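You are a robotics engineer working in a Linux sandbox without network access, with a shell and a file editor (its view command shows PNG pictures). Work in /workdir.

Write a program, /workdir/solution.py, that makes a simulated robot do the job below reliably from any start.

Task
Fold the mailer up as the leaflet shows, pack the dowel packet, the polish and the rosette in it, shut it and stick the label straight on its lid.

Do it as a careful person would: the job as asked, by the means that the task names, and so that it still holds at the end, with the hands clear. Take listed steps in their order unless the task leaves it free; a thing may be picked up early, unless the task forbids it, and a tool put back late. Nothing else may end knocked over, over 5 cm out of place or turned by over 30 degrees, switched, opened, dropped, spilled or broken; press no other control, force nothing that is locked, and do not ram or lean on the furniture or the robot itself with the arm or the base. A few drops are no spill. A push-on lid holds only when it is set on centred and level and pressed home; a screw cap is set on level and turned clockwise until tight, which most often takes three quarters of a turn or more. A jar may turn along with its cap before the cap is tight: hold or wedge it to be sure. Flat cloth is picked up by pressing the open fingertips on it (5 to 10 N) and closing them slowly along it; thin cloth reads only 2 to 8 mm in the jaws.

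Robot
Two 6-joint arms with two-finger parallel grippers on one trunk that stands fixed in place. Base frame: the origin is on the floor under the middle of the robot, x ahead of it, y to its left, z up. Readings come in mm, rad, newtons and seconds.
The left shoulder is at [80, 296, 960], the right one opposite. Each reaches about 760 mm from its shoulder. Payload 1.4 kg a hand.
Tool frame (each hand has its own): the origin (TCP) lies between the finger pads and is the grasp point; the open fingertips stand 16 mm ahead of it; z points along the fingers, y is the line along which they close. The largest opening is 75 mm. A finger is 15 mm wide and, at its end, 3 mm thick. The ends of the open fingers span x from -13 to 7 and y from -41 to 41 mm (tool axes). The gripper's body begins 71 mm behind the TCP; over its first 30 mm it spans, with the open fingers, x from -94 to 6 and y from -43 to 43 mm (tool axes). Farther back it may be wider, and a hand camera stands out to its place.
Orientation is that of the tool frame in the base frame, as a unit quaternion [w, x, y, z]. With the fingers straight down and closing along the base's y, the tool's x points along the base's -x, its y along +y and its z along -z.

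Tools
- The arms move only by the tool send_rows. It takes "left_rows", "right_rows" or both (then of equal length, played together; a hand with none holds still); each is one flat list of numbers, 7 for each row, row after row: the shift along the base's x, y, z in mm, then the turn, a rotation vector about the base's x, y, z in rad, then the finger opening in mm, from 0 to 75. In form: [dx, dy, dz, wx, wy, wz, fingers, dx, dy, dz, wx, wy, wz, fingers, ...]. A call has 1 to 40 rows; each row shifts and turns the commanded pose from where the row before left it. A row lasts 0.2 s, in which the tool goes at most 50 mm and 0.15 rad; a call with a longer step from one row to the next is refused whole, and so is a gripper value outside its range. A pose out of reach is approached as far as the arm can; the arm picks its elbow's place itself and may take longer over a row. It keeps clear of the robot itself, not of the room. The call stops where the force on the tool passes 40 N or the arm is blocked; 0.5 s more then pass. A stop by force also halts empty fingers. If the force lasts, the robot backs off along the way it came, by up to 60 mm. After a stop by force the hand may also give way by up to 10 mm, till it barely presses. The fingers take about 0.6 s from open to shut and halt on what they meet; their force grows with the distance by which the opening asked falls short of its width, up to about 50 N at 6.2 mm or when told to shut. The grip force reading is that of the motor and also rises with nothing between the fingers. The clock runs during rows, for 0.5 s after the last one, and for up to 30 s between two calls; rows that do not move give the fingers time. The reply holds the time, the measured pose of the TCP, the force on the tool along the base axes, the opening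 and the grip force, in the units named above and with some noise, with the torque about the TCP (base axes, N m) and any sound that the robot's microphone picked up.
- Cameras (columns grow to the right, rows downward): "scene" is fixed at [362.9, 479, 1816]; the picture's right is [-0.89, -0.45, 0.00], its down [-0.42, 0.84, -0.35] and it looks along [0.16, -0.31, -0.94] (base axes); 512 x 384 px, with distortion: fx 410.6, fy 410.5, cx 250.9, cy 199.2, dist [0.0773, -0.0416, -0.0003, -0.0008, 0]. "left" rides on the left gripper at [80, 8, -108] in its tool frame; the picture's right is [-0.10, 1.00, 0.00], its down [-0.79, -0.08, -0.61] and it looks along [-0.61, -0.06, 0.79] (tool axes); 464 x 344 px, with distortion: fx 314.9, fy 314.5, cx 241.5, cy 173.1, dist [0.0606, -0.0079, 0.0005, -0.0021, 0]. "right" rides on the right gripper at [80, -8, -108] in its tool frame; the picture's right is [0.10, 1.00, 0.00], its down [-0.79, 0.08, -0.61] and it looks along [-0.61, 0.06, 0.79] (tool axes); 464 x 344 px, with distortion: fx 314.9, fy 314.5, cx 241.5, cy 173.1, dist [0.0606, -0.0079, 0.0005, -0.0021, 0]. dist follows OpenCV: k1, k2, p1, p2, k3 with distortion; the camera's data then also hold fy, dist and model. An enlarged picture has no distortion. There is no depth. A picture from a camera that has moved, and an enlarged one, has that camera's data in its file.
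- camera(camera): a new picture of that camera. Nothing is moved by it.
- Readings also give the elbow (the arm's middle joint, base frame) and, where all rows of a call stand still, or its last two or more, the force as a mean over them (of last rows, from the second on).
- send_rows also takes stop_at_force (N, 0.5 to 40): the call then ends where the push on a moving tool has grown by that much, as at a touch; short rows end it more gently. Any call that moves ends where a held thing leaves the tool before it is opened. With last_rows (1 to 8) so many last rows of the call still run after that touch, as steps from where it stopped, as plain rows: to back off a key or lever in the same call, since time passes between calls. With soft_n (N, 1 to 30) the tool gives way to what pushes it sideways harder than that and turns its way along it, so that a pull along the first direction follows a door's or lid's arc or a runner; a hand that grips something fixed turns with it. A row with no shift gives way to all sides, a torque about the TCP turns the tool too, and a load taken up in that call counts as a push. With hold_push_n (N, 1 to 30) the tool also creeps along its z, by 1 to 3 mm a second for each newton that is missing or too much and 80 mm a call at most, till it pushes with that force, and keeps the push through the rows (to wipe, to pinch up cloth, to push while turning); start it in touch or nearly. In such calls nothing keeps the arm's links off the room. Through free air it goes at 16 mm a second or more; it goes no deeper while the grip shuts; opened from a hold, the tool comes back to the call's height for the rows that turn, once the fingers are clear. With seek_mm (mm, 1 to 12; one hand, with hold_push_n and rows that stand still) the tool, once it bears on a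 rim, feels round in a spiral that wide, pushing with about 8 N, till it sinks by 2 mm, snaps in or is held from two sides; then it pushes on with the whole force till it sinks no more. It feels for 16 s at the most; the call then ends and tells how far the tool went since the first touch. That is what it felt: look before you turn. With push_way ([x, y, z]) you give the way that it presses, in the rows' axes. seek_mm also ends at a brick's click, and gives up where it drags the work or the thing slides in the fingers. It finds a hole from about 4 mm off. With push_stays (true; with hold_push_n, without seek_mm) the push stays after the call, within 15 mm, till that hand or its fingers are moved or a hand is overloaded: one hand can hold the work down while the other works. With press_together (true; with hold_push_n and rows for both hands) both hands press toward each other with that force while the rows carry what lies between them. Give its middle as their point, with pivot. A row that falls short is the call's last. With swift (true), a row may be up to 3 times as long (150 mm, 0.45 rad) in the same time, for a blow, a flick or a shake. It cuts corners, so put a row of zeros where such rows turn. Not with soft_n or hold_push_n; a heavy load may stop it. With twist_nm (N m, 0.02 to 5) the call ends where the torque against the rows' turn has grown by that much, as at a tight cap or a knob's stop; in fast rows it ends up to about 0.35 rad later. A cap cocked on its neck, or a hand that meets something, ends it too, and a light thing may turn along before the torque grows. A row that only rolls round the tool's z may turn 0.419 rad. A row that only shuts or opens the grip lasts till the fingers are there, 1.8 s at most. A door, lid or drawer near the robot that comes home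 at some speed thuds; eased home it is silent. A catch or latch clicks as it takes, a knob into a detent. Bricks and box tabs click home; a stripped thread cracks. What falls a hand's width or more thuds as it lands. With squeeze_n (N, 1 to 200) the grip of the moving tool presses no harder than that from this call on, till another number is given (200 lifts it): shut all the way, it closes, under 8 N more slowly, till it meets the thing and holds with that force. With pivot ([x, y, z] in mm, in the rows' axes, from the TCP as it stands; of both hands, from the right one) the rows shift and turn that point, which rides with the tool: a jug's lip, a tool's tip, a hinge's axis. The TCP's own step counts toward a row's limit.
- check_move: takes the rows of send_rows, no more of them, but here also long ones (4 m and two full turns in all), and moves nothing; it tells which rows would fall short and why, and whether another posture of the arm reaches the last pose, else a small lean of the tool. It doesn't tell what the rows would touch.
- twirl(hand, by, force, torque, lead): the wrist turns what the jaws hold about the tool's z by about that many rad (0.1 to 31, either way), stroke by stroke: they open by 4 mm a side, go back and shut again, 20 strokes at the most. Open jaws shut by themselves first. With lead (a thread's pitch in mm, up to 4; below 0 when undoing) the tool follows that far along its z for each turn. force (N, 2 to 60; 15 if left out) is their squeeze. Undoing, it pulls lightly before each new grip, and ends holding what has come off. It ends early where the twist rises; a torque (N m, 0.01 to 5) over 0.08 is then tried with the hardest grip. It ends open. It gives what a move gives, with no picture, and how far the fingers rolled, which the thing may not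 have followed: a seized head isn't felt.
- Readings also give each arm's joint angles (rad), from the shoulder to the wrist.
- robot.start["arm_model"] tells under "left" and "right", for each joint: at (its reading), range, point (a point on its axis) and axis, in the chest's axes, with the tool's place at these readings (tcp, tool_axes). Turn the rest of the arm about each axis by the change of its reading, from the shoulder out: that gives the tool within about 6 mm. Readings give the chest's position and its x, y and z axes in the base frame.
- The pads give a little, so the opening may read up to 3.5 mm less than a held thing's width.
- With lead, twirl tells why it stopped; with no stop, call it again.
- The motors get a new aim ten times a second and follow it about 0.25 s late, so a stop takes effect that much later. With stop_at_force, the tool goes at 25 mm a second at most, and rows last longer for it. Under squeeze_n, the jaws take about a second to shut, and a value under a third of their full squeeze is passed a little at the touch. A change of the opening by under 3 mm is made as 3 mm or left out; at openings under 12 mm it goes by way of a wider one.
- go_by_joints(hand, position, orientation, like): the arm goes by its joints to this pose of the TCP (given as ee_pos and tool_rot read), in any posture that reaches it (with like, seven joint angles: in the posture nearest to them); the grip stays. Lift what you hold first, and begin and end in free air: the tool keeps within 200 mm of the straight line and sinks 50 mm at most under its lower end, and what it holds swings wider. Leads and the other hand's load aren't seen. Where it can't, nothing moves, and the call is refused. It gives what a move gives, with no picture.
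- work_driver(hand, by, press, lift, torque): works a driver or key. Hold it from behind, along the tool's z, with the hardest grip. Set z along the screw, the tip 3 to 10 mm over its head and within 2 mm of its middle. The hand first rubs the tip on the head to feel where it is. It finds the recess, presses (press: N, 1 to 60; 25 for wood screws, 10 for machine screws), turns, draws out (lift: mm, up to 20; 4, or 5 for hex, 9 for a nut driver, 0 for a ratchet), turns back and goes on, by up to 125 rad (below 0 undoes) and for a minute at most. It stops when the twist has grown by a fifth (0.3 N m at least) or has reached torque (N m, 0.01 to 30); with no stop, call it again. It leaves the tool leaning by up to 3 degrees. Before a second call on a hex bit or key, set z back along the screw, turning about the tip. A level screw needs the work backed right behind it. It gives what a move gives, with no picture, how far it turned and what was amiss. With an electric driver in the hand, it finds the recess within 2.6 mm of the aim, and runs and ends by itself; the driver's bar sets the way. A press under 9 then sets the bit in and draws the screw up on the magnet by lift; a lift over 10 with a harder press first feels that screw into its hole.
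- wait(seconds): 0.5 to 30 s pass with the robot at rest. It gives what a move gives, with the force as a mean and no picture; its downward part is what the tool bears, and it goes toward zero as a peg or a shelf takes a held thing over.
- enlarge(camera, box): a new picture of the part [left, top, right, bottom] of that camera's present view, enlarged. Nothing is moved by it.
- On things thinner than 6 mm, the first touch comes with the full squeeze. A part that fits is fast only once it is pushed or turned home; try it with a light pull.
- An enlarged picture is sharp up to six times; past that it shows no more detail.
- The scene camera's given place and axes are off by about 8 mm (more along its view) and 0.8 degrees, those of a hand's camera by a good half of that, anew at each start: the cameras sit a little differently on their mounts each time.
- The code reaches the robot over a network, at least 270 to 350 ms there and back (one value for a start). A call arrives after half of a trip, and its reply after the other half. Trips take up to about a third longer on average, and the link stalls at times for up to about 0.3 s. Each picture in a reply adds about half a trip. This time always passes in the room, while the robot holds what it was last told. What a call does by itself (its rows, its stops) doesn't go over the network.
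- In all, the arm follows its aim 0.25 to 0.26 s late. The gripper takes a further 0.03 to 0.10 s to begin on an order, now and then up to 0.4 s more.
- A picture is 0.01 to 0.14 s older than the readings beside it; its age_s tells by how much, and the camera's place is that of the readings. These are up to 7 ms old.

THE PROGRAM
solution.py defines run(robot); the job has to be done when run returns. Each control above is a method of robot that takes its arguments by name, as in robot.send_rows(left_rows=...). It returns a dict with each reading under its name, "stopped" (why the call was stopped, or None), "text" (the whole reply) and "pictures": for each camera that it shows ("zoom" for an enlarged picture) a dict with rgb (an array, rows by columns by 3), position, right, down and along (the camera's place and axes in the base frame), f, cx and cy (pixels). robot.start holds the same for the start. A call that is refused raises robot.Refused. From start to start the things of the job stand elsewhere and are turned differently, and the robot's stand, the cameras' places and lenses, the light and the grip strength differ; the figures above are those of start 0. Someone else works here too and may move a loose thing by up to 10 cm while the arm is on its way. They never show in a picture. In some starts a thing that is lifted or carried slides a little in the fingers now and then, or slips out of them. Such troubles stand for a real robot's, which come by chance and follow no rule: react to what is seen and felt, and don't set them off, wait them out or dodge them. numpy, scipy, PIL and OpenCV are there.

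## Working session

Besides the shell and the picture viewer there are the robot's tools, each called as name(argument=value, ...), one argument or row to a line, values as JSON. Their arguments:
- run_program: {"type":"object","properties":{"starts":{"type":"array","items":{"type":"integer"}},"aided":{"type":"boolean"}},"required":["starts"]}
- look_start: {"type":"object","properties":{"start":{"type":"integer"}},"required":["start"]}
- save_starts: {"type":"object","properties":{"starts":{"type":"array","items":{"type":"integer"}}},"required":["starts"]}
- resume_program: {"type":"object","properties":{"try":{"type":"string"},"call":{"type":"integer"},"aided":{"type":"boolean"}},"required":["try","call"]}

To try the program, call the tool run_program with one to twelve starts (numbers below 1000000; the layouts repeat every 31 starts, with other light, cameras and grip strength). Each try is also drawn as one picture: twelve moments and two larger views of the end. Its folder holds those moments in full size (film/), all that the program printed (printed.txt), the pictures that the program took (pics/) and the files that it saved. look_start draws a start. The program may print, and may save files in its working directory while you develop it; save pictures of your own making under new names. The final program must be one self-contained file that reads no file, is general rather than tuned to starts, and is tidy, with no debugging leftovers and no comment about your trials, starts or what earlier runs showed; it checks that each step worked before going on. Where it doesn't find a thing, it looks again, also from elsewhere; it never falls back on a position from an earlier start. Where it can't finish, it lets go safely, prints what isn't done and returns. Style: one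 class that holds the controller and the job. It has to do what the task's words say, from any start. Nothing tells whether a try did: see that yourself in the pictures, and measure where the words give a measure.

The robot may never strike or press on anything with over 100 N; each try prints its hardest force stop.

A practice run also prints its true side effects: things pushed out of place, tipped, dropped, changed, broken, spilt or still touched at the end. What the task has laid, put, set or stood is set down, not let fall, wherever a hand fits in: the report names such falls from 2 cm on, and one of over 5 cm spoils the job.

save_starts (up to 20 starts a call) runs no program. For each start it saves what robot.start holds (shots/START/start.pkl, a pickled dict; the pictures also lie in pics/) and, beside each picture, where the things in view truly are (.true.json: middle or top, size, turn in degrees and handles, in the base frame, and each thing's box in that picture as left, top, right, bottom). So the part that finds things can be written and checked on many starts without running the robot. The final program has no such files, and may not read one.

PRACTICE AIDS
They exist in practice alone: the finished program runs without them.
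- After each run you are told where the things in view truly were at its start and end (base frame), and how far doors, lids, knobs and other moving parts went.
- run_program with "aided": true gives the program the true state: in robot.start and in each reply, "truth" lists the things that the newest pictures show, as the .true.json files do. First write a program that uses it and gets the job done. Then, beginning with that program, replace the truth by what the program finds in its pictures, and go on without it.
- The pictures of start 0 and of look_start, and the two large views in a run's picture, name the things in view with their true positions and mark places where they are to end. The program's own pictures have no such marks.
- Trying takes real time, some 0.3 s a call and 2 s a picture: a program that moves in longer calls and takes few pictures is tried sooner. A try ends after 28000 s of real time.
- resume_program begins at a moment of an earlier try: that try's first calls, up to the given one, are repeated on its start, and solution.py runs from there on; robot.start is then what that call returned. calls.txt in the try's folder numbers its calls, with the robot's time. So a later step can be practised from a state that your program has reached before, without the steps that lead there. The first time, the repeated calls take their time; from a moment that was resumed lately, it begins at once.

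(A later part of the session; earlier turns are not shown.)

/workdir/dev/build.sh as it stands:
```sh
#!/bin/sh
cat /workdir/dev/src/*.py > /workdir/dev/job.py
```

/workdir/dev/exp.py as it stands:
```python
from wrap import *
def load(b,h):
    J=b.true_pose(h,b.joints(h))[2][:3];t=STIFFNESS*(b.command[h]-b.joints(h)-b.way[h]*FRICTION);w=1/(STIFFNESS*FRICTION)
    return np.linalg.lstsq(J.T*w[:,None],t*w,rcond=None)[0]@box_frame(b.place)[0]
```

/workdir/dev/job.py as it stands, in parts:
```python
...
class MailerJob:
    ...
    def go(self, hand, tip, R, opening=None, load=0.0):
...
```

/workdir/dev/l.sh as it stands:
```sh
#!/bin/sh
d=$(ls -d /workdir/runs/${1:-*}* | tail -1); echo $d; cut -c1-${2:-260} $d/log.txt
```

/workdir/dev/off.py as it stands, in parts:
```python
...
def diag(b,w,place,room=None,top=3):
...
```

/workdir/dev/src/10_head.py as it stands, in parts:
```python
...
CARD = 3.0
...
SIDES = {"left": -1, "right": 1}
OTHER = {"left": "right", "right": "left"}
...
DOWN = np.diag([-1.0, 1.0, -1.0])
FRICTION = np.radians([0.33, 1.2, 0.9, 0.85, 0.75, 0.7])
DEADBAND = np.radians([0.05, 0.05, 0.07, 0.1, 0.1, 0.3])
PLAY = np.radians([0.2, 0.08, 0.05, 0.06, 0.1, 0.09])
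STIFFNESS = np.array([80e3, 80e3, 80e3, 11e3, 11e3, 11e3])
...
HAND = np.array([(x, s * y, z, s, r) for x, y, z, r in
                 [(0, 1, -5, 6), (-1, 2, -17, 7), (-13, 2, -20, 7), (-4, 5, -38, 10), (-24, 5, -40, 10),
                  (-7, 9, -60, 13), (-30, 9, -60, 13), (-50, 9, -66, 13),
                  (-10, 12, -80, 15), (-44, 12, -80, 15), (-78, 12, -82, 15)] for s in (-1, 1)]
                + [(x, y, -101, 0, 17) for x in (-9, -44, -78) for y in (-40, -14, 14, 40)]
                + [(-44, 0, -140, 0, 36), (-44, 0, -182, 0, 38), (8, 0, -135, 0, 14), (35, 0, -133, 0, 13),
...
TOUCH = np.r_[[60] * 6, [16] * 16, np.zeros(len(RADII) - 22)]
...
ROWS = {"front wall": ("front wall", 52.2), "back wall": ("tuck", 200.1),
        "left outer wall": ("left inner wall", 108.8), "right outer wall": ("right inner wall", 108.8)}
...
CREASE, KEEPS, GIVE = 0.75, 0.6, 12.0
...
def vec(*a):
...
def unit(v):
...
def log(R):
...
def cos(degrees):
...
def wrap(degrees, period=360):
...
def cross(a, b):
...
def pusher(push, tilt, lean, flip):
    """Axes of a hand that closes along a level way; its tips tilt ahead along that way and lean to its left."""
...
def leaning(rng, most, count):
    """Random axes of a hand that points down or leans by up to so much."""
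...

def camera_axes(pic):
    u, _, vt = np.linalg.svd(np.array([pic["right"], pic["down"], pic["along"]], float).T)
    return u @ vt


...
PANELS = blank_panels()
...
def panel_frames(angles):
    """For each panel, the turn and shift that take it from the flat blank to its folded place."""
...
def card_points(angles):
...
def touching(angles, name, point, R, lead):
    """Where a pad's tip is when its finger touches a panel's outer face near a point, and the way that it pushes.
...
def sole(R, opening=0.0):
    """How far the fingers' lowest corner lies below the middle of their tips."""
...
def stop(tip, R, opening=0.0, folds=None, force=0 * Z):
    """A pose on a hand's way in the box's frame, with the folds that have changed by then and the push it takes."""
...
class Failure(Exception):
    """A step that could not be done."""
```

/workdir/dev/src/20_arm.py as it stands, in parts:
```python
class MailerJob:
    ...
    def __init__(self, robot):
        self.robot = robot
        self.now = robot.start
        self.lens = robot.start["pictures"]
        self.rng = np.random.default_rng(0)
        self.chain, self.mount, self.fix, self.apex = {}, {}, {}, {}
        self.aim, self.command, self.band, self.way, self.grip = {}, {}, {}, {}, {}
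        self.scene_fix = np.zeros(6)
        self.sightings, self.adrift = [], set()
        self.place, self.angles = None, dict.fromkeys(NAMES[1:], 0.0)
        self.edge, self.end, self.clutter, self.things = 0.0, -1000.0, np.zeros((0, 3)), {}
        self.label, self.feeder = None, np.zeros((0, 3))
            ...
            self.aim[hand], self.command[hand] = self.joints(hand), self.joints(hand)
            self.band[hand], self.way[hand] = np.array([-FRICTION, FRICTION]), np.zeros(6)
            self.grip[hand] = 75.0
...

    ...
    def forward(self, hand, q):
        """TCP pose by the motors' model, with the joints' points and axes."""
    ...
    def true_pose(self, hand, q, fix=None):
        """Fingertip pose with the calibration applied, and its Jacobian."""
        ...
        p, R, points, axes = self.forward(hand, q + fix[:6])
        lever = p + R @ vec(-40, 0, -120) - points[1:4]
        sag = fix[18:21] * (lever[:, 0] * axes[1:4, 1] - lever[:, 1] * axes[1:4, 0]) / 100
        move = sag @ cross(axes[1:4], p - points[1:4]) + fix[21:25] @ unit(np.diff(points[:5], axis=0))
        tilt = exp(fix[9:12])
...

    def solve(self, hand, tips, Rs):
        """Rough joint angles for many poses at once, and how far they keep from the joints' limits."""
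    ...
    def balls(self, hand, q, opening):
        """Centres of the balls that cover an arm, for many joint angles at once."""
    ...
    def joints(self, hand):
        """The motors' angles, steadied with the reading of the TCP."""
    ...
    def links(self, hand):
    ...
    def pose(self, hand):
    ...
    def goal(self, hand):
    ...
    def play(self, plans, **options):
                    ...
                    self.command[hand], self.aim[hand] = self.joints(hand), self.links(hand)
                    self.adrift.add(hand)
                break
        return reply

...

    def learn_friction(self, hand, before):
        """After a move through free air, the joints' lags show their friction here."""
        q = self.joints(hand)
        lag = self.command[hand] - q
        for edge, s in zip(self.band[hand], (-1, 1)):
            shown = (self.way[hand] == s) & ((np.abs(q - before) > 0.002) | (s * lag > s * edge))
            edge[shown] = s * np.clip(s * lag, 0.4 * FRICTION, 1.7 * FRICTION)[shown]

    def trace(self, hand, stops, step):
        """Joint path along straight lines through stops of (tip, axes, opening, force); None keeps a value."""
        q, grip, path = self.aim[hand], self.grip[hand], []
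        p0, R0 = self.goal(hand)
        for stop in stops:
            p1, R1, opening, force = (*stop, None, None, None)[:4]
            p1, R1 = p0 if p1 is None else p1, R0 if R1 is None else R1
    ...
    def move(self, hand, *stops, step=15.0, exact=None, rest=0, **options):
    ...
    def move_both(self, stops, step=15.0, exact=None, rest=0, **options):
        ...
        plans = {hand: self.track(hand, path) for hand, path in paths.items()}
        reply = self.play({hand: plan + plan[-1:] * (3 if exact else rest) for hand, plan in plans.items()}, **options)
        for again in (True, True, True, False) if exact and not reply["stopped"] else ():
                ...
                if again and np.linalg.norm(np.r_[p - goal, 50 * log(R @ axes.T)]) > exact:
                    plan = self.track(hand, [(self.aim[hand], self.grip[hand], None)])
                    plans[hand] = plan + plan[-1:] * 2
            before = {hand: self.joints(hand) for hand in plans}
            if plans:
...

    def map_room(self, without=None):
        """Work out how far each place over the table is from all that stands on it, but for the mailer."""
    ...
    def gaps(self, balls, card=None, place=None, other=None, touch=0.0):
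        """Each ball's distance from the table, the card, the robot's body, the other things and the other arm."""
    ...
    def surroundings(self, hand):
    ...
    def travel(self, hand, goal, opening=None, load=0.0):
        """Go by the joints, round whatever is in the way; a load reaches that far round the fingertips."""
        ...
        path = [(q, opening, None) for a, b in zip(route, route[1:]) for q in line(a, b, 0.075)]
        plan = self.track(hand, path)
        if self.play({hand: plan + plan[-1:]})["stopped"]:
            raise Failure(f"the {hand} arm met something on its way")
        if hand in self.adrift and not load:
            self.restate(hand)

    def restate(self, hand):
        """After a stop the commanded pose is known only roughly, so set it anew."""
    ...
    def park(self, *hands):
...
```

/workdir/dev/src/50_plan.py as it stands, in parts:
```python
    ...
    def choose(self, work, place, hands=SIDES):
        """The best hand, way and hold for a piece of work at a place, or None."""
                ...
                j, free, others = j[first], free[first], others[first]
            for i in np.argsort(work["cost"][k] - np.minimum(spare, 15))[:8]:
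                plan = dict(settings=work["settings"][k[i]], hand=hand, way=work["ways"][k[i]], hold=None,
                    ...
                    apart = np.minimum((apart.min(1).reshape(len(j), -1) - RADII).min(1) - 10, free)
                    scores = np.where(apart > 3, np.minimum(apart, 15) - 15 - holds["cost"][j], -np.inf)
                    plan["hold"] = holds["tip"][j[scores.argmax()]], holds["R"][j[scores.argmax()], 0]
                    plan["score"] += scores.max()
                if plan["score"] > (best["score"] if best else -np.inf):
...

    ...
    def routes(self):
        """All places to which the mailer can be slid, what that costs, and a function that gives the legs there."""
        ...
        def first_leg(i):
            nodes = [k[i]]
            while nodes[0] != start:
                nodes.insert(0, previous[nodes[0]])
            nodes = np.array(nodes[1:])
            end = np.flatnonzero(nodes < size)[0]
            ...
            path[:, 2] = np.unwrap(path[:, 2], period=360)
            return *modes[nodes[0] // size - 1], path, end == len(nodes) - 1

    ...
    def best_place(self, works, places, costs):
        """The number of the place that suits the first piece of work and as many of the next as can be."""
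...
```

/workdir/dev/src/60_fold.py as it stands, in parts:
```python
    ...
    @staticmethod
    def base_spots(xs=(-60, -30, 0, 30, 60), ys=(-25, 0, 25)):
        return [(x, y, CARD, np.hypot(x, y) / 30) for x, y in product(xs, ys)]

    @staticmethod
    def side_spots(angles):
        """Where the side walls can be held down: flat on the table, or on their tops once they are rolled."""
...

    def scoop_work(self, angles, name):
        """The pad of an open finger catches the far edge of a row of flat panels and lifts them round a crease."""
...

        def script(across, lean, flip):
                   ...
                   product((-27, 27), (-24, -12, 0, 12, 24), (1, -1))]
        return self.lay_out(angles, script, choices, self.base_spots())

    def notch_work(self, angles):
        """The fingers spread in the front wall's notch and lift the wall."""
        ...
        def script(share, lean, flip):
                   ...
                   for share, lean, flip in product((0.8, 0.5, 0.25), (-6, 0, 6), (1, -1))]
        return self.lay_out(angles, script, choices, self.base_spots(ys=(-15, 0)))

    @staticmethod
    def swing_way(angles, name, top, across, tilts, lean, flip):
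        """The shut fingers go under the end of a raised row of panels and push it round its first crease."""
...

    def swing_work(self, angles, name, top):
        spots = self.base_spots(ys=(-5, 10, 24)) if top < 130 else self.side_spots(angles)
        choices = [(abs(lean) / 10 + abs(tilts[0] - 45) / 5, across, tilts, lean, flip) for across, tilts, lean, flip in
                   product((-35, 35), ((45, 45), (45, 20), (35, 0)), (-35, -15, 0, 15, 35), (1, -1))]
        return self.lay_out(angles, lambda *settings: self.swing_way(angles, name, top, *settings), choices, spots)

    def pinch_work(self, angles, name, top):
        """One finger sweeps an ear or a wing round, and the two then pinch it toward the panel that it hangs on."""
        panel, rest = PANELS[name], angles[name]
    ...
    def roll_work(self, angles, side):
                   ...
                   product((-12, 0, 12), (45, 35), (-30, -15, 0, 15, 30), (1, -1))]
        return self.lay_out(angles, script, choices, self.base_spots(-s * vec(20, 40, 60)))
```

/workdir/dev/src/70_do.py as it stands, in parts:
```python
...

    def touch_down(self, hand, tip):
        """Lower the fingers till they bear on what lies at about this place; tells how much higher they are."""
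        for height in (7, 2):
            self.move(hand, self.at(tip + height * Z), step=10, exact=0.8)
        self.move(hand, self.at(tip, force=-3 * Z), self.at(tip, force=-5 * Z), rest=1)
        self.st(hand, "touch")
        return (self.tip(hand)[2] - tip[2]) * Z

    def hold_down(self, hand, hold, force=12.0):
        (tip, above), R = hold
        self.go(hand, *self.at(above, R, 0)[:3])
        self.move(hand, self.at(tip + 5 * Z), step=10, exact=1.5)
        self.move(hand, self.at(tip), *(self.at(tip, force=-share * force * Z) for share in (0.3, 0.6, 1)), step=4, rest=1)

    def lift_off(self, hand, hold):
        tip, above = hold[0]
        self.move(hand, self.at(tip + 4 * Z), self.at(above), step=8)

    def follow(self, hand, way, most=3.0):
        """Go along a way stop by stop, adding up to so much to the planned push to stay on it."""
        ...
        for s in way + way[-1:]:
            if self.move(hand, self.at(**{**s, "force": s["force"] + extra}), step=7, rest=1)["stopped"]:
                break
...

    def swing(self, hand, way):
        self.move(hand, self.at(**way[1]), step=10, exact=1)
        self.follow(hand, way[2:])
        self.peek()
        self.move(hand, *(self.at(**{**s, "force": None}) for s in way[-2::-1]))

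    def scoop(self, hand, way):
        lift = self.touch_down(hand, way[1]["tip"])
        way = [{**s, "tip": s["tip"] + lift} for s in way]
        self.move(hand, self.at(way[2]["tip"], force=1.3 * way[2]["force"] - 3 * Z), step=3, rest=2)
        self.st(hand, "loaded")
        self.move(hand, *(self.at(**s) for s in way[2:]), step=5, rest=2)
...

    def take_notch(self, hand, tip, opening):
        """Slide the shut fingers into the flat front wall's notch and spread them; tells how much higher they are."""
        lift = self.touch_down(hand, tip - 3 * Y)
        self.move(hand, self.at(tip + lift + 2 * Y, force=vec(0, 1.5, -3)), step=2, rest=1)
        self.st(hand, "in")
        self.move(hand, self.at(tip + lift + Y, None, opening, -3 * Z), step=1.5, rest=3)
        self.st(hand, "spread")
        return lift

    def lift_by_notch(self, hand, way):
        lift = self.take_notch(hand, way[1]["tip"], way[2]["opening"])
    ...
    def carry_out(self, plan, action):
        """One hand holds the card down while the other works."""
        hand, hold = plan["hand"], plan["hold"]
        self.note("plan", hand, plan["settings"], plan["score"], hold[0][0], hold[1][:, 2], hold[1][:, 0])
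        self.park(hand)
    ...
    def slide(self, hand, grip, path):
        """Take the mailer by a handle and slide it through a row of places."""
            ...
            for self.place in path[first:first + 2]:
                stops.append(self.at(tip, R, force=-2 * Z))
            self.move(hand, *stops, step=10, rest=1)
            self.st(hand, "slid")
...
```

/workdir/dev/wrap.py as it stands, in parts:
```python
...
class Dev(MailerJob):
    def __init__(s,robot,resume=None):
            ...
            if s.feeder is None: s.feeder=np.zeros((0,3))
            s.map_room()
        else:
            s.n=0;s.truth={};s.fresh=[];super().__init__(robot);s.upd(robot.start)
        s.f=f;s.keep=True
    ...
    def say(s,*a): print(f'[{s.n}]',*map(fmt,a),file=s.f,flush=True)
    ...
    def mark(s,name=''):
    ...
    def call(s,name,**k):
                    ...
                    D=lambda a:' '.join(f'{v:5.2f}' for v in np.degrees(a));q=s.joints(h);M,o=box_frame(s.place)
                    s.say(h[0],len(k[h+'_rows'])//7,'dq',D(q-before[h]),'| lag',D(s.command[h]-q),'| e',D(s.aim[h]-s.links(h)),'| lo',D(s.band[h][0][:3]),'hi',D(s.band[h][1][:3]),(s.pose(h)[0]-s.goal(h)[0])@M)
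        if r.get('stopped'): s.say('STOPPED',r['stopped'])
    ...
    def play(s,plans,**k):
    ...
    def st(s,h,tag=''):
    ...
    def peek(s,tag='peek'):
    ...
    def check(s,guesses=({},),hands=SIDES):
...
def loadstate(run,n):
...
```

```bash
cd /workdir/dev; cat > /tmp/ed.py <<'E'
import re
def sub(f,a,b,n=1):
    p='/workdir/dev/src/'+f if not f.startswith('/') else f;s=open(p).read()
    assert s.count(a)>=1,('missing',f,a[:60])
    assert n==0 or s.count(a)==n,('count',s.count(a),a[:60])
    open(p,'w').write(s.replace(a,b))
def fn(f,name,new):
    """replace a whole method/function (with decorators) by new text"""
    p='/workdir/dev/src/'+f;s=open(p).read()
    m=re.search(r'^( *)(@staticmethod\n *)?def '+name+r'\(',s,re.M);assert m,name
    ind=m.group(1);rest=s[m.end():]
    e=re.search(r'\n+(?='+(ind+r'(def |@|# -)' if ind else r'\S')+')',rest)
    end=m.end()+(e.start() if e else len(rest.rstrip('\n')))
    if not new.strip(): s=s[:m.start()].rstrip('\n')+s[end:]
    else: s=s[:m.start()]+new.strip('\n')+s[end:]
    open(p,'w').write(s)
def add(f,new):
    p='/workdir/dev/src/'+f;s=open(p).read() if __import__('os').path.exists(p) else ''
    open(p,'w').write(s.rstrip('\n')+('\n\n' if s else '\n')+new.strip('\n')+'\n')
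E
cp /tmp/ed.py ed.py; cat > /tmp/e1.py <<'E'
from ed import *
sub('10_head.py','FRICTION = np.radians([0.33, 1.2, 0.9, 0.85, 0.75, 0.7])','''FRICTION = np.radians([0.36, 1.45, 0.95, 0.85, 0.9, 0.78])
# Spread of the commanded pose (shift, turn) and of the joints' friction: at first, and what each move adds.
DOUBT = np.r_[[3.0] * 3, [0.008] * 3, 0.25 * FRICTION]
DRIFT = np.r_[[0.25] * 3, [0.0004] * 3, 0.015 * FRICTION]''')
sub('20_arm.py','self.aim, self.command, self.band, self.way, self.grip = {}, {}, {}, {}, {}','self.aim, self.command, self.friction, self.doubt, self.way, self.grip = {}, {}, {}, {}, {}, {}')
sub('20_arm.py','self.sightings, self.adrift = [], set()','self.sightings = []')
sub('20_arm.py','self.band[hand], self.way[hand] = np.array([-FRICTION, FRICTION]), np.zeros(6)','self.friction[hand], self.doubt[hand], self.way[hand] = FRICTION.copy(), np.diag(DOUBT ** 2), np.zeros(6)')
sub('20_arm.py','''        lever = p + R @ vec(-40, 0, -120) - points[1:4]
        sag = fix[18:21] * (lever[:, 0] * axes[1:4, 1] - lever[:, 1] * axes[1:4, 0]) / 100
''','''        sag = fix[18:21] * levers(p, R, points, axes) / 100
''')
sub('10_head.py','def camera_axes(pic):','''def levers(tcp, R, points, axes):
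    """How far the hand's weight hangs out from the shoulder, the elbow and the wrist."""
    return cross(tcp + R @ vec(-40, 0, -120) - points[1:4], axes[1:4])[:, 2]


def camera_axes(pic):''')
sub('20_arm.py','''                    self.adrift.add(hand)
''','''                    self.doubt[hand][:6, :6] += np.diag((4 * DOUBT[:6]) ** 2)
''')
fn('20_arm.py','track','''
    def burden(self, hand, q):
        """How the joints' friction scales with the weight that they bear in a posture."""
        return np.r_[1, (0.05, 0.6, 0.85) + np.abs(levers(*self.forward(hand, q))) / (400, 700, 330), 1, 1]

    def track(self, hand, path):
        """Commands that take the joints along (angles, opening, force), ahead of their friction, and ease out."""
        plan, last, at = [], self.command[hand], self.links(hand)
        lead = np.clip((last - at) / (self.friction[hand] * self.burden(hand, at) + PLAY), -1, 1)
        for q, grip, force in path:
            friction, moves = self.friction[hand] * self.burden(hand, q), np.abs(q - at) > DEADBAND
            self.way[hand] = np.where(moves, np.sign(q - at), self.way[hand])
            lead, at = np.where(moves, self.way[hand], lead), np.where(moves, q, at)
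            steps = [at + lead * (friction + PLAY)]
            if force is not None:
                give = self.true_pose(hand, q)[2][:3].T @ force / STIFFNESS
                ahead = np.where(np.abs(q - self.aim[hand]) > 4e-4, lead, np.tanh(give / 0.005))
                steps = [q + give + ahead * (friction + PLAY)]
            if not plan and np.abs(steps[0] - q + self.aim[hand] - last).max() > 0.01:
                steps.insert(0, steps[0] - q + self.aim[hand])
            for step in steps:
                (p0, R0), (p1, R1) = self.forward(hand, last)[:2], self.forward(hand, step)[:2]
                n = int(max(np.linalg.norm(p1 - p0) / 46, np.linalg.norm(log(R1 @ R0.T)) / 0.135)) + 1
                plan += [(last + (step - last) * (i + 1) / n, grip) for i in range(n)]
                last = step
            self.aim[hand] = q
        before = plan[-2][0] if len(plan) > 1 else self.command[hand]
        return plan[:-1] + [(before + share * (last - before), plan[-1][1]) for share in (0.55, 0.85, 1, 1)]
''')
fn('20_arm.py','learn_friction','''
    def learn_friction(self, hand, before):
        """After a move through free air, the joints' lags show their friction and where the command truly stands."""
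        q, way = self.joints(hand), self.way[hand]
        burden, inverse = way * self.burden(hand, q), np.linalg.inv(self.true_pose(hand, q)[2])
        surplus = self.command[hand] - q - burden * self.friction[hand]
        k = (np.abs(q - before) > 0.002) | (way * surplus > 0)
        H, P = np.c_[inverse, np.diag(burden)][k], self.doubt[hand] + np.diag(DRIFT ** 2)
        noise = inverse[k] * (DOUBT[:6] / 3) ** 2 @ inverse[k].T + 0.0025 ** 2 * np.eye(k.sum())
        gain = P @ H.T @ np.linalg.inv(H @ P @ H.T + noise)
        change = gain @ surplus[k]
        self.command[hand], self.doubt[hand] = self.command[hand] - inverse @ change[:6], P - gain @ H @ P
        self.friction[hand] = np.clip(self.friction[hand] + change[6:], 0.4 * FRICTION, 2 * FRICTION)
''')
sub('20_arm.py','(3 if exact else rest)','(1 if exact else rest)')
sub('20_arm.py','''                    plan = self.track(hand, [(self.aim[hand], self.grip[hand], None)])
                    plans[hand] = plan + plan[-1:] * 2
''','''                    plans[hand] = self.track(hand, [(self.aim[hand], self.grip[hand], None)])
''')
sub('20_arm.py','''        plan = self.track(hand, path)
        if self.play({hand: plan + plan[-1:]})["stopped"]:
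            raise Failure(f"the {hand} arm met something on its way")
        if hand in self.adrift and not load:
            self.restate(hand)
''','''        plan, before = self.track(hand, path), self.joints(hand)
        if self.play({hand: plan + plan[-1:]})["stopped"]:
            raise Failure(f"the {hand} arm met something on its way")
        self.learn_friction(hand, before)
''')
fn('20_arm.py','restate','')
sub('/workdir/dev/wrap.py',"""'| lo',D(s.band[h][0][:3]),'hi',D(s.band[h][1][:3]),""","""'| w',D(s.friction[h]),""")
sub('/workdir/dev/wrap.py',"""            s.map_room()
        else:""","""            s.map_room()
            if 'friction' not in s.__dict__: s.friction={h:FRICTION.copy() for h in SIDES};s.doubt={h:np.diag(DOUBT**2) for h in SIDES}
        else:""")
E
PYTHONPATH=. python3 /tmp/e1.py && sh build.sh; cat > ../solution.py <<'E'
import sys; sys.path.insert(0,'/workdir/dev')
from exp import *
def run(robot):
    b=Dev(robot,('039',157))
    try:
        for h in SIDES:
            b.park(OTHER[h])
            rng=np.random.default_rng(3)
            Rs=leaning(rng,60,3000);tips=rng.uniform((200,-300,790),(750,450,900),(3000,3))
            q,sl=b.solve(h,tips,Rs);k=np.flatnonzero(sl>.3)
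            k=k[b.gaps(b.balls(h,q[k],0),*b.surroundings(h)).min(1)>55][:12];k=list(k)
            while k:
                i=min(k,key=lambda i:np.abs(q[i]-b.aim[h]).max());k.remove(i)
                try: b.travel(h,q[i],0)
                except Failure as e: b.say(e);continue
                E=[(b.pose(h)[0]-b.goal(h)[0])];p=b.goal(h)[0];N=[]
                for d in (20,4):
                    p=p+d*unit(rng.normal(size=3));q0=b.joints(h);b.move(h,(p,),step=10,rest=1);E.append(b.pose(h)[0]-p);b.learn_friction(h,q0)
                n=b.n;b.move(h,(p,),exact=.8);E.append(b.pose(h)[0]-p)
                b.say(h[0],*E,b.n-n,np.round(np.degrees(b.friction[h]),2).tolist())
        b.mark()
    except Exception: b.say(traceback.format_exc())
E
```

```text
(no output)
```

resume_program(
  try="039_start20",
  call=157,
  aided=true,
)

```text
start 20: the program ran to its end; ended at 777 s after 152 calls; force stops 0; side effects: none; picture: runs/043_start20/film.png
truly, at the start (base frame, mm): mailer middle [453.0, 93.0, 741.0], turned -108.0 degrees; dowel packet middle [427.0, -198.0, 750.0], turned 113.0 degrees; mailer inside top [456.0, 92.0, 743.0], turned -108.0 degrees; polish middle [323.0, -365.0, 749.0], turned -75.0 degrees; rosette middle [418.0, -281.0, 749.0], turned 3.0 degrees; label middle [587.0, -159.0, 815.0], turned -59.0 degrees; mailer right front ear middle [346.0, 10.0, 741.0], turned to -0.0 degrees (shut 90.0, open 0.0); mailer front wall middle [378.0, 117.0, 741.0], turned to 0.0 degrees (shut 90.0, open 0.0); mailer right outer wall middle [416.0, -21.0, 741.0], turned to -0.0 degrees (shut 90.0, open 0.0); mailer right wall top middle [407.0, -49.0, 741.0], turned to -0.0 degrees (shut 90.0, open 0.0); mailer right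 inner wall middle [398.0, -77.0, 741.0], turned to 0.0 degrees (shut 90.0, open 0.0); mailer left front ear middle [413.0, 224.0, 741.0], turned to -0.0 degrees (shut 90.0, open 0.0); mailer right back ear middle [492.0, -37.0, 741.0], turned to 0.0 degrees (shut 90.0, open 0.0); mailer back wall middle [527.0, 70.0, 741.0], turned to -0.0 degrees (shut 90.0, open 0.0); mailer left outer wall middle [489.0, 208.0, 741.0], turned to -0.0 degrees (shut 90.0, open 0.0); label feeder middle [624.0, -137.0, 777.0], turned -59.0 degrees
truly, at the end (base frame, mm): mailer middle [474.0, 80.0, 742.0], turned -20.0 degrees; dowel packet middle [427.0, -198.0, 750.0], turned 113.0 degrees; mailer inside top [475.0, 84.0, 743.0], turned -20.0 degrees; polish middle [323.0, -365.0, 749.0], turned -75.0 degrees; rosette middle [418.0, -281.0, 749.0], turned 3.0 degrees; label middle [587.0, -159.0, 815.0], turned -59.0 degrees; mailer left lid wing middle [433.0, 261.0, 747.0], turned to -0.0 degrees (shut 90.0, open 0.0); mailer left back ear middle [395.0, 191.0, 742.0], turned to 0.0 degrees (shut 90.0, open 0.0); glide packet middle [500.0, 390.0, 750.0], turned -86.0 degrees; mailer left outer wall middle [361.0, 122.0, 742.0], turned to -0.0 degrees (shut 90.0, open 0.0); hinge packet middle [455.0, 485.0, 749.0], turned -98.0 degrees; mailer lid middle [527.0, 225.0, 747.0], turned to 6.2 degrees (shut 90.0, open 0.0); mailer tuck flap middle [553.0, 293.0, 755.0], turned to 0.6 degrees (shut 90.0, open 0.0); mailer back wall middle [501.0, 154.0, 742.0], turned to -0.0 degrees (shut 90.0, open 0.0); mailer left front ear middle [342.0, 48.0, 742.0], turned to 0.1 degrees (shut 90.0, open 0.0); mailer front wall middle [447.0, 8.0, 742.0], turned to -0.0 degrees (shut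 90.0, open 0.0)
truly, parts that move: mailer right front ear turns from 90 (shut) to 0 (open) degrees: -0 at the start, -0 to 0.1 on the way, 0.1 at the end; mailer front wall turns from 90 (shut) to 0 (open) degrees: 0 at the start, 0 to 0 on the way, -0 at the end; mailer right outer wall turns from 90 (shut) to 0 (open) degrees: -0 at the start, -0 to -0 on the way, -0 at the end; mailer right wall top turns from 90 (shut) to 0 (open) degrees: -0 at the start, -0 to -0 on the way, 0 at the end; mailer right inner wall turns from 90 (shut) to 0 (open) degrees: 0 at the start, 0 to 0 on the way, 0 at the end; mailer left front ear turns from 90 (shut) to 0 (open) degrees: -0 at the start, -0 to 0.1 on the way, 0.1 at the end; mailer right back ear turns from 90 (shut) to 0 (open) degrees: 0 at the start, 0 to 0.1 on the way, 0.1 at the end; mailer back wall turns from 90 (shut) to 0 (open) degrees: -0 at the start, -0 to -0 on the way, -0 at the end
```

```bash
cd /workdir/dev; sh l.sh
```

```text
/workdir/runs/043_start20
[166] l [0.1, 1.7, 0.0] [-0.2, -0.8, 0.2] [-0.3, -0.3, -0.6] [-1.4, -0.6, -1.2] 4 [0.36, 1.55, 0.97, 0.63, 0.92, 0.81]
[170] l [-1.3, 0.6, -1.8] [-0.8, -0.8, -1.4] [-0.7, -0.9, -0.7] [-0.6, 0.1, -0.3] 1 [0.39, 1.52, 0.95, 0.68, 0.94, 0.76]
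[177] l [1.3, -1.0, 0.8] [-1.4, 0.3, -2.3] [0.8, -0.1, 0.8] [-0.3, -1.1, 0.1] 4 [0.4, 1.4, 1.02, 0.69, 0.91, 0.76]
[182] l [0.0, 0.4, -1.1] [-0.3, 0.5, -1.9] [-0.3, 0.3, -0.7] [-0.2, 0.3, -0.4] 2 [0.4, 1.31, 1.02, 0.69, 0.9, 0.72]
[186] l [0.1, 1.5, -1.4] [-0.3, 0.5, -1.4] [0.1, 0.6, -0.6] [-0.2, -0.2, 0.1] 1 [0.41, 1.26, 1.04, 0.68, 0.94, 0.77]
[193] l [0.2, -0.0, -1.5] [0.2, 0.2, -3.0] [-0.9, 0.3, 0.8] [-0.4, -0.3, -0.1] 4 [0.41, 1.37, 1.04, 0.65, 0.94, 0.75]
[200] l [-0.4, 1.3, -3.0] [0.5, -0.9, -1.4] [0.5, 1.7, -2.3] [-0.0, 1.7, -0.6] 4 [0.41, 1.46, 1.02, 0.69, 0.94, 0.74]
[207] l [0.7, 1.0, 0.7] [0.2, 0.1, 1.9] [-0.4, 0.1, 1.7] [-0.0, 0.5, -0.9] 4 [0.4, 1.45, 1.04, 0.7, 0.89, 0.74]
[214] l [-0.0, 0.9, -1.4] [0.1, -0.6, -0.5] [0.4, 0.4, -0.3] [0.6, -0.0, -0.3] 3 [0.42, 1.44, 1.05, 0.66, 0.99, 0.79]
[221] l [-0.5, 0.2, 1.4] [-0.5, -1.5, -1.8] [-1.0, -1.4, -1.4] [-0.6, 0.2, -0.9] 4 [0.42, 1.47, 1.05, 0.68, 0.94, 0.8]
[228] l [-0.7, -0.0, -0.5] [-1.5, -0.7, -2.3] [0.5, -1.4, 1.5] [-1.0, -0.2, -1.7] 4 [0.41, 1.41, 1.05, 0.72, 0.94, 0.8]
[234] l [0.0, 0.4, -2.1] [-0.2, -0.4, 0.1] [-2.8, 0.4, -3.5] [0.2, 0.1, -0.3] 3 [0.4, 1.27, 0.99, 0.7, 0.94, 0.81]
[242] r [-2.8, -2.8, -5.3] [2.8, -1.3, -2.8] [1.6, -1.3, -1.2] [-0.6, -0.4, 0.3] 4 [0.41, 1.51, 0.95, 0.67, 1.15, 0.8]
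[247] r [1.9, -0.6, -0.3] [0.2, -1.4, -0.5] [-2.7, -2.7, 1.5] [-0.6, -0.3, 0.4] 2 [0.4, 1.66, 1.02, 0.74, 1.19, 0.62]
[254] r [-1.9, -2.6, -0.9] [-1.2, -1.1, -3.8] [-1.8, 0.7, 0.0] [-2.5, 0.4, -0.6] 4 [0.4, 1.58, 0.96, 0.77, 0.88, 0.64]
[261] r [1.1, -1.5, -3.1] [0.0, -2.3, -6.6] [-0.3, -1.6, -1.8] [0.5, 0.5, 1.5] 4 [0.42, 1.48, 0.93, 0.82, 0.91, 0.7]
[266] r [-0.3, -0.3, 0.2] [0.4, -1.4, 0.9] [-0.6, 0.8, 0.3] [-0.4, -0.3, 0.3] 2 [0.4, 1.51, 0.91, 0.84, 0.91, 0.7]
[273] r [-0.9, -1.0, -1.7] [0.3, -0.7, -0.5] [-1.4, -0.7, -0.4] [1.0, 0.4, -0.4] 4 [0.4, 1.49, 0.88, 0.81, 0.94, 0.71]
[280] r [-1.7, 0.9, -0.4] [-0.9, -0.5, -3.1] [-0.5, -0.8, -0.9] [0.8, -0.8, 0.3] 4 [0.39, 1.46, 0.92, 0.79, 0.9, 0.71]
[285] r [-0.7, 0.5, -0.2] [-2.1, -2.3, -3.2] [-0.6, 0.1, -1.4] [-0.4, -0.5, -0.4] 2 [0.4, 1.39, 0.87, 0.76, 0.94, 0.75]
[289] r [-0.5, 1.1, 0.8] [0.5, -0.6, -0.2] [-0.3, 0.8, 1.0] [0.5, -0.4, -0.1] 1 [0.41, 1.39, 0.89, 0.77, 0.88, 0.74]
[296] r [-0.2, 0.2, -0.5] [0.5, -0.0, -0.8] [0.4, 0.9, 0.2] [0.4, -0.8, 0.1] 4 [0.4, 1.4, 0.89, 0.79, 0.82, 0.75]
[303] r [0.4, 0.6, 0.6] [-1.3, 1.9, 0.5] [-0.5, 0.8, -0.1] [0.1, -0.6, -0.7] 4 [0.4, 1.47, 0.87, 0.81, 0.79, 0.76]
[309] STOPPED stopped in row 6 (right hand): the arm was blocked; the commanded pose is now the measured one
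[309] r [1.0, -2.0, -3.2] [1.8, -0.7, -2.0] [0.2, 0.3, -3.2] [0.4, -1.3, -2.9] 3 [0.41, 1.38, 0.87, 0.78, 0.79, 0.72]
[309] MARK  t 777.0
```

```bash
cd /workdir/runs; ls -ld --time-style=full-iso 03[5-9]* 04* | cut -c30-; sed -n '150,166p;300,310p' 043*/calls.txt | cut -c1-200; ls --time-style=full-iso -l 043*/ | cut -c30-; ls -d *_start* | sed 's/_start.*//' | uniq -c | awk '$1>1'
```

```text
 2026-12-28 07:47:40.637954660 +0000 035_start20
 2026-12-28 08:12:22.950008837 +0000 036_start20
 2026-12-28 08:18:46.354022850 +0000 037_start20
 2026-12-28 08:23:30.674033242 +0000 038_start20
 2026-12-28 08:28:53.862045054 +0000 039_start20
 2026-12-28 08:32:27.222052852 +0000 040_start20
 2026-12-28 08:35:25.670059374 +0000 041_start20
 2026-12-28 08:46:35.458083854 +0000 042_start20
 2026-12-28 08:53:13.966098419 +0000 043_start20
150 390.4 s send_rows
151 392.0 s send_rows
152 393.7 s send_rows
153 395.5 s send_rows
154 398.8 s send_rows
155 401.8 s send_rows
156 404.2 s send_rows
157 404.5 s camera
158 413.7 s send_rows
159 414.8 s send_rows
160 422.3 s send_rows
161 424.7 s send_rows
162 426.5 s send_rows
163 428.6 s send_rows
164 430.5 s send_rows
165 432.3 s send_rows
166 433.9 s send_rows
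300 755.4 s send_rows
301 757.1 s send_rows
302 758.8 s send_rows
303 760.4 s send_rows
304 766.0 s send_rows
305 768.4 s send_rows
306 770.5 s send_rows
307 772.6 s send_rows
308 774.4 s send_rows
309 777.0 s send_rows

547 1970-01-01 00:00:00.000000000 +0000 calls.txt
096 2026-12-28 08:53:13.790098413 +0000 film
035 1970-01-01 00:00:00.000000000 +0000 film.png
947 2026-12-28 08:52:51.543081058 +0000 log.txt
096 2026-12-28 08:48:06.986731839 +0000 pics
  0 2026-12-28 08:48:06.388921765 +0000 printed.txt
114 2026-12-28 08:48:06.050087165 +0000 solution.py
472 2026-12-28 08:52:51.543081058 +0000 st_309.pkl
      2 007
```

```bash
cd /workdir/runs; for d in 007*; do echo $d; ls --time-style=full-iso -l $d | cut -c30- | head -8; tail -n 2 $d/calls.txt; done; ls -d * | head -20; nproc; ps aux --sort=-%cpu | head -5 | cut -c1-150
```

```text
007_start20

849 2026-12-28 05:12:45.361403818 +0000 ball.json
435 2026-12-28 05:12:45.357614925 +0000 ball.png
042 1970-01-01 00:00:00.000000000 +0000 calls.txt
411 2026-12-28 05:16:07.349622307 +0000 data.pkl
096 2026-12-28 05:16:16.365622637 +0000 film
237 1970-01-01 00:00:00.000000000 +0000 film.png
217 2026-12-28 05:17:30.485642163 +0000 fits.pkl
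106 250.5 s send_rows
107 250.8 s camera
007_start21

858 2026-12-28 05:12:46.109384554 +0000 ball.json
414 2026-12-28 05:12:46.105614952 +0000 ball.png
042 1970-01-01 00:00:00.000000000 +0000 calls.txt
411 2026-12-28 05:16:46.278575488 +0000 data.pkl
096 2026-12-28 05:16:55.381624063 +0000 film
260 1970-01-01 00:00:00.000000000 +0000 film.png
161 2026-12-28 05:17:31.991035974 +0000 fits.pkl
106 276.3 s send_rows
107 276.7 s camera
003_start2
004_start6
005_start6
006_start13
007_start20
007_start21
008_start20
009_start20
010_start20
011_start20
012_start20
013_start20
014_start20
015_start20
016_start20
017_start20
018_start20
019_start20
020_start20
021_start20
2
USER       PID %CPU %MEM    VSZ   RSS TTY      STAT START   TIME COMMAND
root         1  0.2  0.3  65872 13376 ?        S<Ll 05:00   0:35 /process_api --firecracker-init --addr 0.0.0.0:2024 --max-ws-buffer-size 32768 --bloc
root      5078  0.2  0.0      0     0 ?        I    08:46   0:00 [kdamond.0]
root      5088  0.0  0.0      0     0 ?        I    08:46   0:00 [kworker/1:0-events]
```

```bash
cd /workdir/dev; cat > /tmp/e1.py <<'E'
from ed import *
fn('10_head.py','spring','''
def span(rest):
    """How far a crease that rests at an angle bends on before it gives way."""
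    return max(rest, 0) * (1 / KEEPS - 1) + GIVE


def spring(name, rest, angle):
    """The moment with which a crease resists at an angle."""
    return PANELS[name]["moment"] * np.clip((angle - rest) / span(rest), 0.02, 1)


def sprung(angle):
    """The angle to which a crease springs back from this one."""
    return KEEPS * (angle - GIVE)


def bowed(angles, names, point, push):
    """The angles of the creases between a push on a point and the crease that it works on."""
    panels = {name: PANELS[name] for name in names}
    return {name: angles[name] + span(angles[name]) * min(push * (point - p["hinge"]) @ p["out"] / p["moment"], 1)
            for name, p in panels.items()}


def guesses(**ranges):
    """All combinations of some folds' angles."""
    return [dict(zip(ranges, angles)) for angles in product(*ranges.values())]
''')
fn('50_plan.py','lay_out','''
    def lay_out(self, angles, script, choices, areas=()):
        """All the ways of a piece of work, one for each (drawback, settings), and all holds for the other hand."""
        ways = [script(*settings) for _, *settings in choices]
        cards = [card_points({**angles, **s["folds"]}) for s in ways[0]]
        work = {key: np.array([[s[key] for s in way] for way in ways], float) for key in ("tip", "R", "opening", "force")}
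        return dict(work, settings=choices, ways=ways, cards=[cKDTree(card) for card in cards],
                    cost=np.array([choice[0] for choice in choices], float), holds=areas and self.holds(areas, cards))

    @staticmethod
    def holds(areas, cards, count=4000):
        """Ways to press on one of some areas (x and y limits, height, drawback), clear of the moving card."""
        rng = np.random.default_rng(1)
        opening = rng.choice((0.0, 36.0, 62.0), count)
        angles = rng.uniform((0, -58, -180), (360, 58, 180), (count, 3))
        angles[opening > 0, 2] = 0
        Rs = Rotation.from_euler("ZYZ", angles, degrees=True).as_matrix() @ DOWN
        area, half = np.array(areas, float)[rng.integers(len(areas), size=count)], np.abs(Rs[:, :2, 1].T * opening / 2).T
        low, high = np.sort(area[:, :4].reshape(-1, 2, 2)).transpose(2, 0, 1) + [half, -half]
        tips = np.c_[low + rng.random((count, 2)) * (high - low), area[:, 4] + [sole(R) for R in Rs]]
        holds = dict(tip=np.stack([tips, tips + 10 * Z - 35 * Rs[..., 2]], 1), R=np.stack([Rs, Rs], 1),
                     opening=np.c_[opening, opening], cost=np.abs(angles[:, 1]) / 15 + area[:, 5] + 2 * (opening == 0))
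        swept = cKDTree(np.unique(np.concatenate(cards).round(), axis=0))
        local = HAND[:, :3] + np.multiply.outer(opening / 2, HAND[:, 3])[..., None] * Y
        balls = holds["tip"][:, :, None] + (local @ Rs.transpose(0, 2, 1))[:, None]
        gap = swept.query(balls, distance_upper_bound=80)[0] - CARD / 2 + TOUCH[:len(HAND)] - HAND[:, 4]
        moving = [card[np.abs(card - cards[0]).max(1) > 1] for card in cards]
        moving = cKDTree(np.concatenate(moving + [cards[0][cards[0][:, 2] > area[:, 4].max() + 6]]))
        fingers = moving.query(balls[:, :, :22], distance_upper_bound=40)[0] - HAND[:22, 4]
        k = np.flatnonzero((gap.min((1, 2)) > 4) & (fingers.min((1, 2)) > 5) & (high >= low).all(1))[:400]
        return dict({key: value[k] for key, value in holds.items()}, cards=[swept, swept])
''')
sub('50_plan.py','''                    scores = np.where(apart > 3, np.minimum(apart, 15) - 15 - holds["cost"][j], -np.inf)
                    plan["hold"] = holds["tip"][j[scores.argmax()]], holds["R"][j[scores.argmax()], 0]
''','''                    twist = cross(work["tip"][k[i]] - holds["tip"][j, :1], work["force"][k[i]])[..., 2]
                    strain = np.abs(twist).max(1) / (60 + 4.5 * holds["opening"][j, 0])
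                    scores = np.minimum(apart, 15) - 15 - holds["cost"][j] - 14 * np.maximum(strain - 0.3, 0)
                    scores[(apart < 3) | (strain > 1.3)] = -np.inf
                    h = j[scores.argmax()]
                    plan["hold"] = [stop(tip, holds["R"][h, 0], holds["opening"][h, 0]) for tip in holds["tip"][h]]
                    plan["strain"] = strain[scores.argmax()]
''')
sub('50_plan.py','[:120]','[:200]')
sub('50_plan.py','np.minimum(spare, 15))[:8]','np.minimum(spare, 15))[:12]')
fn('60_fold.py','base_spots','''
    @staticmethod
    def base_area(xs=(-70, 70), ys=(-36, 36)):
        return [(*xs, *ys, CARD, 0)]
''')
fn('60_fold.py','side_spots','''
    @staticmethod
    def side_areas(angles):
        """Where the side walls can be held down: flat on the table, or on their tops once they are rolled."""
        return [(s * inner, s * outer, -38, 38, z, drawback) for side, s in SIDES.items()
                for inner, outer, z, drawback, ready in [(103, 140, CARD, 2, angles[f"{side} outer wall"] < 4),
                                                         (158, 190, CARD, 3, angles[f"{side} outer wall"] < 4),
                                                         (87, 92.4, 56, 1, angles[f"{side} inner wall"] > 80)] if ready]
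''')
s=open('src/60_fold.py').read()
s=s.replace('self.base_spots(ys=(-15, 0))','self.base_area(ys=(-25, 10))').replace('self.base_spots(-s * vec(20, 40, 60))','self.base_area((-10 * s, -70 * s))').replace('self.base_spots()','self.base_area()').replace('side_spots','side_areas')
open('src/60_fold.py','w').write(s)
fn('60_fold.py','swing_way','''
    @staticmethod
    def swing_way(angles, name, top, across, tilts, lean, flip):
        """The shut fingers go under the end of a raised row of panels and push it round its first crease."""
        panel, rest, (face, reach) = PANELS[name], angles[name], ROWS[name]
        point, way = (panel["hinge"] + across * panel["axis"] + (reach - 13) * panel["out"]) * [1, 1, 0], []
        for angle in rest + (top - rest) * np.linspace(0, 1, 11) ** 1.2:
            R = pusher(-panel["out"], np.interp(angle, (45, 130), tilts), lean, flip)
            push = spring(name, rest, angle) / (reach - 10)
            folds = {**bowed(angles, PANELS[face]["chain"][:-2], point, push), name: angle}
            tip, normal = touching({**angles, **folds}, face, point, R, 0)
            tip[2] = max(tip[2], 1.5 + sole(R))
            way.append(stop(tip, R, 0, folds, push * normal))
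        first = way[0]
        outside = first["tip"] + np.interp(rest, (15, 60), (26, 14)) * panel["out"] + 14 * max(-cos(rest), 0) * Z
        return [stop(outside + 45 * Z + 8 * panel["out"], first["R"]), stop(outside, first["R"])] + way
''')
fn('60_fold.py','swing_work','''
    def swing_work(self, angles, name, top):
        areas = self.base_area() + self.side_areas(angles) * int(top > 130)
        offsets = (-65, -30, 30, 65) if name == "front wall" else (-45, 0, 45)
        choices = [(abs(lean) / 10 + abs(tilts[0] - 45) / 5, across, tilts, lean, flip) for across, tilts, lean, flip in
                   product(offsets, ((45, 45), (45, 20), (35, 0)), (-35, -15, 0, 15, 35), (1, -1))]
        return self.lay_out(angles, lambda *settings: self.swing_way(angles, name, top, *settings), choices, areas)
''')
fn('70_do.py','hold_down','''
    def hold_down(self, hand, hold, force=12.0):
        tip = hold[0]["tip"]
        self.go(hand, *self.at(**hold[1])[:3])
        self.move(hand, self.at(tip + 5 * Z), step=12, exact=2.5)
        self.move(hand, self.at(tip), *(self.at(tip, force=-share * force * Z) for share in (0.3, 0.6, 1)), step=6)
''')
fn('70_do.py','lift_off','''
    def lift_off(self, hand, hold):
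        self.move(hand, self.at(hold[0]["tip"] + 4 * Z), self.at(**hold[1]), step=12)
''')
fn('70_do.py','touch_down','''
    def touch_down(self, hand, tip):
        """Lower the fingers till they bear on what lies at about this place; tells how much higher they are."""
        self.move(hand, self.at(tip + 8 * Z), step=12, exact=3)
        self.move(hand, self.at(tip + 3 * Z), exact=1.2)
        self.move(hand, self.at(tip, force=-3 * Z), self.at(tip, force=-5 * Z))
        self.st(hand, "touch")
        return (self.tip(hand)[2] - tip[2]) * Z
''')
sub('70_do.py','step=7, rest=1)["stopped"]','step=12)["stopped"]')
fn('70_do.py','swing','''
    def swing(self, hand, way):
        self.move(hand, self.at(**way[1]), step=12, exact=1.5)
        self.follow(hand, way[2:])
        self.peek()
        self.retrace(hand, way)

    def retrace(self, hand, way):
        """Go back along a way, so that the card springs back gently."""
        self.move(hand, *(self.at(**{**s, "force": None}) for s in way[-2::-1]), step=25)
''')
sub('70_do.py','hold[0][0], hold[1][:, 2], hold[1][:, 0])','hold[0]["tip"], hold[0]["R"][:, 2], hold[0]["R"][:, 1], hold[0]["opening"], plan["strain"])')
add('80_job.py','''
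    # ---------------------------------------------------------------- the job

    def next_fold(self, angles):
        """The fold that comes next: its name, its work, its action, what may come of it and what should."""
        def end_height(name):
            face, reach = ROWS[name]
            R, t = panel_frames(angles)[face]
            return (R @ ((PANELS[name]["hinge"] + reach * PANELS[name]["out"]) * [1, 1, 0]) + t)[2]

        name = "back wall"
        if angles[name] < 83:
            if end_height(name) < 8:
                return ("lift the lid", lambda: self.scoop_work(angles, name), self.scoop,
                        {name: (0, 6, 12), "lid": (0, 6, 12, 18)}, {"lid": 6})
            return ("raise the back wall", lambda: self.swing_work(angles, name, 166), self.swing,
                    {name: range(0, 110, 6), "lid": (0, 8, 16, 28)}, {name: sprung(166)})
        name = "front wall"
        if angles[name] < 83:
            if end_height(name) < 6:
                return ("lift the front wall", lambda: self.notch_work(angles), self.lift_by_notch,
                        {name: range(0, 30, 5)}, {name: 13})
            top = 120 if angles[name] < 40 else 166
            return ("raise the front wall", lambda: self.swing_work(angles, name, top), self.swing,
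                    {name: range(0, 110, 6)}, {name: sprung(top)})
        return None

    def relocate(self, works):
        """Slide the mailer to where the first of these pieces of work can be done, and as many more as can be."""
        target = None
        for _ in range(7):
            places, costs, first_leg = self.routes()
            if target is None:
                i = self.best_place(works, places, costs)
                if i is None:
                    raise Failure("there is no place at which the hands reach the mailer")
                target = places[i]
            offsets = np.c_[places[:, :2] - target[:2], 3 * wrap(places[:, 2] - target[2])]
            leg = first_leg(np.linalg.norm(offsets, axis=1).argmin())
            self.note("target", target, leg and (leg[0], len(leg[2]), leg[2][-1]))
            if leg is None:
                target = None
                continue
            self.slide(*leg)
            self.check()
            if np.linalg.norm(np.r_[self.place[:2] - target[:2], 3 * wrap(self.place[2] - target[2])]) < 30:
                plan, target = self.choose(works[0], self.place), None
                if plan:
                    return plan
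        raise Failure("the mailer could not be slid to where the hands reach it")

    def fold_once(self):
        """Make the next fold and see what came of it; tells its name, or None if all are made."""
        fold = self.next_fold(self.angles)
        if fold is None:
            return None
        name, lay_out, action, outcomes, aim = fold
        works = [lay_out()]
        plan = self.choose(works[0], self.place)
        self.note("fold", name, plan and plan["score"])
        if plan is None or plan["score"] < -12:
            angles = {**self.angles, **aim}
            while len(works) < 4 and (fold := self.next_fold(angles)):
                works.append(fold[1]())
                angles = {**angles, **fold[4]}
            plan = self.relocate(works)
            self.mark("relocated")
        self.carry_out(plan, action)
        self.angles = {**self.angles, **aim}
        self.check(guesses(**outcomes))
        self.mark(name)
        return name
''')
sub('50_plan.py','''            nodes = [k[i]]
''','''            nodes = [k[i]]
            if k[i] == start:
                return None
''')
sub('50_plan.py',', path, end == len(nodes) - 1',', path')
fn('70_do.py','take_notch','''
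    def take_notch(self, hand, tip, opening):
        """Slide the shut fingers into the flat front wall's notch and spread them; tells how much higher they are."""
        lift = self.touch_down(hand, tip - 2 * Y)
        self.move(hand, self.at(tip + lift + 1.5 * Y, force=vec(0, 1, -4)), step=2)
        self.st(hand, "in")
        self.move(hand, self.at(tip + lift + 1.5 * Y, None, opening, vec(0, 0.5, -4)), step=1.5, rest=1)
        self.st(hand, "spread")
        return lift
''')
sub('70_do.py','''                stops.append(self.at(tip, R, force=-2 * Z))
            self.move(hand, *stops, step=10, rest=1)''','''                stops.append(self.at(tip, R, force=-3 * Z))
            self.move(hand, *stops, step=10)''')
E
PYTHONPATH=. python3 /tmp/e1.py && sh build.sh; cat > /tmp/t4.py <<'E'
import sys; sys.path.insert(0,'/workdir/dev')
from exp import *
b=loadstate('043',309);b.angles['lid']=6.;b.angles['back wall']=0.
angles=b.angles;works=[]
while f:=b.next_fold(angles):
    t=time.time();works.append(f[1]());angles={**angles,**f[4]};print(f[0],round(time.time()-t,1),len(works[-1]['holds']['tip']))
places,costs,fl=b.routes()
def show(p): print(p and (p['hand'],p['settings'],round(p['score'],1),p['hold'][0]['tip'].round(),p['hold'][0]['R'][:,2].round(2),p['hold'][0]['opening'],p['strain'].round(2)))
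for n in (0,1):
    t=time.time();i=b.best_place(works[n:],places,costs);print(places[i],time.time()-t)
    for w in works[n:]: show(b.choose(w,places[i]))
E
python3 /tmp/t4.py
```

```text
raise the back wall 1.2 348
lift the front wall 1.5 258
raise the front wall 1.5 0
raise the front wall 1.5 400
[309] best 64.2 4 120
[460.63689453  48.8809014   31.53469212] 6.666177749633789
('left', (0.0, 45, (45, 45), 0, -1), np.float64(7.3), array([-172.,    7.,    7.]), array([ 0.56,  0.26, -0.79]), np.float64(62.0), np.float64(0.45))
None
None
('right', (1.5, 30, (45, 20), -15, 1), np.float64(-18.7), array([-169.,    1.,    6.]), array([ 0.4 ,  0.11, -0.91]), np.float64(62.0), np.float64(1.13))
[309] best 0 3 120
[[[295.63689453 -26.1190986  271.53469212]
  [295.63689453 -11.1190986  271.53469212]
  [295.63689453   3.8809014  271.53469212]
  ...
  [535.63689453 138.8809014  136.53469212]
  [535.63689453 138.8809014  144.03469212]
  [535.63689453 153.8809014  136.53469212]]] 18.729313135147095Traceback (most recent call last):
  File "/tmp/t4.py", line 11, in <module>
    for w in works[n:]: show(b.choose(w,places[i]))
                             ~~~~~~~~^^^^^^^^^^^^^
  File "/workdir/dev/job.py", line 1180, in choose
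    holds, best, (M, origin) = work["holds"], None, box_frame(place)
                                                    ~~~~~~~~~^^^^^^^
  File "/workdir/dev/job.py", line 356, in box_frame
    return turn(Z, place[2]), vec(place[0], place[1], TABLE)
                   ~~~~~^^^
IndexError: index 2 is out of bounds for axis 0 with size 1
```

```bash
cd /workdir/dev; cat > /tmp/e1.py <<'E'
from ed import *
sub('60_fold.py','areas = self.base_area() + self.side_areas(angles) * int(top > 130)','areas = self.side_areas(angles) if top > 130 else self.base_area(ys=(-36, 2))')
sub('60_fold.py','self.base_area(ys=(-25, 10))','self.base_area(ys=(-36, 2))')
sub('80_job.py','top = 120 if angles[name] < 40 else 166','top = 85 if angles[name] < 33 else 166')
sub('60_fold.py','(-65, -30, 30, 65)','(-75, -30, 30, 75)')
E
PYTHONPATH=. python3 /tmp/e1.py && sh build.sh; python3 /tmp/t4.py 2>&1 | sed 's/np.float64//g' | tail -22
```

```text
None
None
None
[309] best 0 3 120
[[[295.63689453 -26.1190986  271.53469212]
  [295.63689453 -11.1190986  271.53469212]
  [295.63689453   3.8809014  271.53469212]
  ...
  [535.63689453 138.8809014  136.53469212]
  [535.63689453 138.8809014  144.03469212]
  [535.63689453 153.8809014  136.53469212]]] 23.617168188095093
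Traceback (most recent call last):
  File "/tmp/t4.py", line 11, in <module>
    for w in works[n:]: show(b.choose(w,places[i]))
                             ~~~~~~~~^^^^^^^^^^^^^
  File "/workdir/dev/job.py", line 1180, in choose
    holds, best, (M, origin) = work["holds"], None, box_frame(place)
                                                    ~~~~~~~~~^^^^^^^
  File "/workdir/dev/job.py", line 356, in box_frame
    return turn(Z, place[2]), vec(place[0], place[1], TABLE)
                   ~~~~~^^^
IndexError: index 2 is out of bounds for axis 0 with size 1
```

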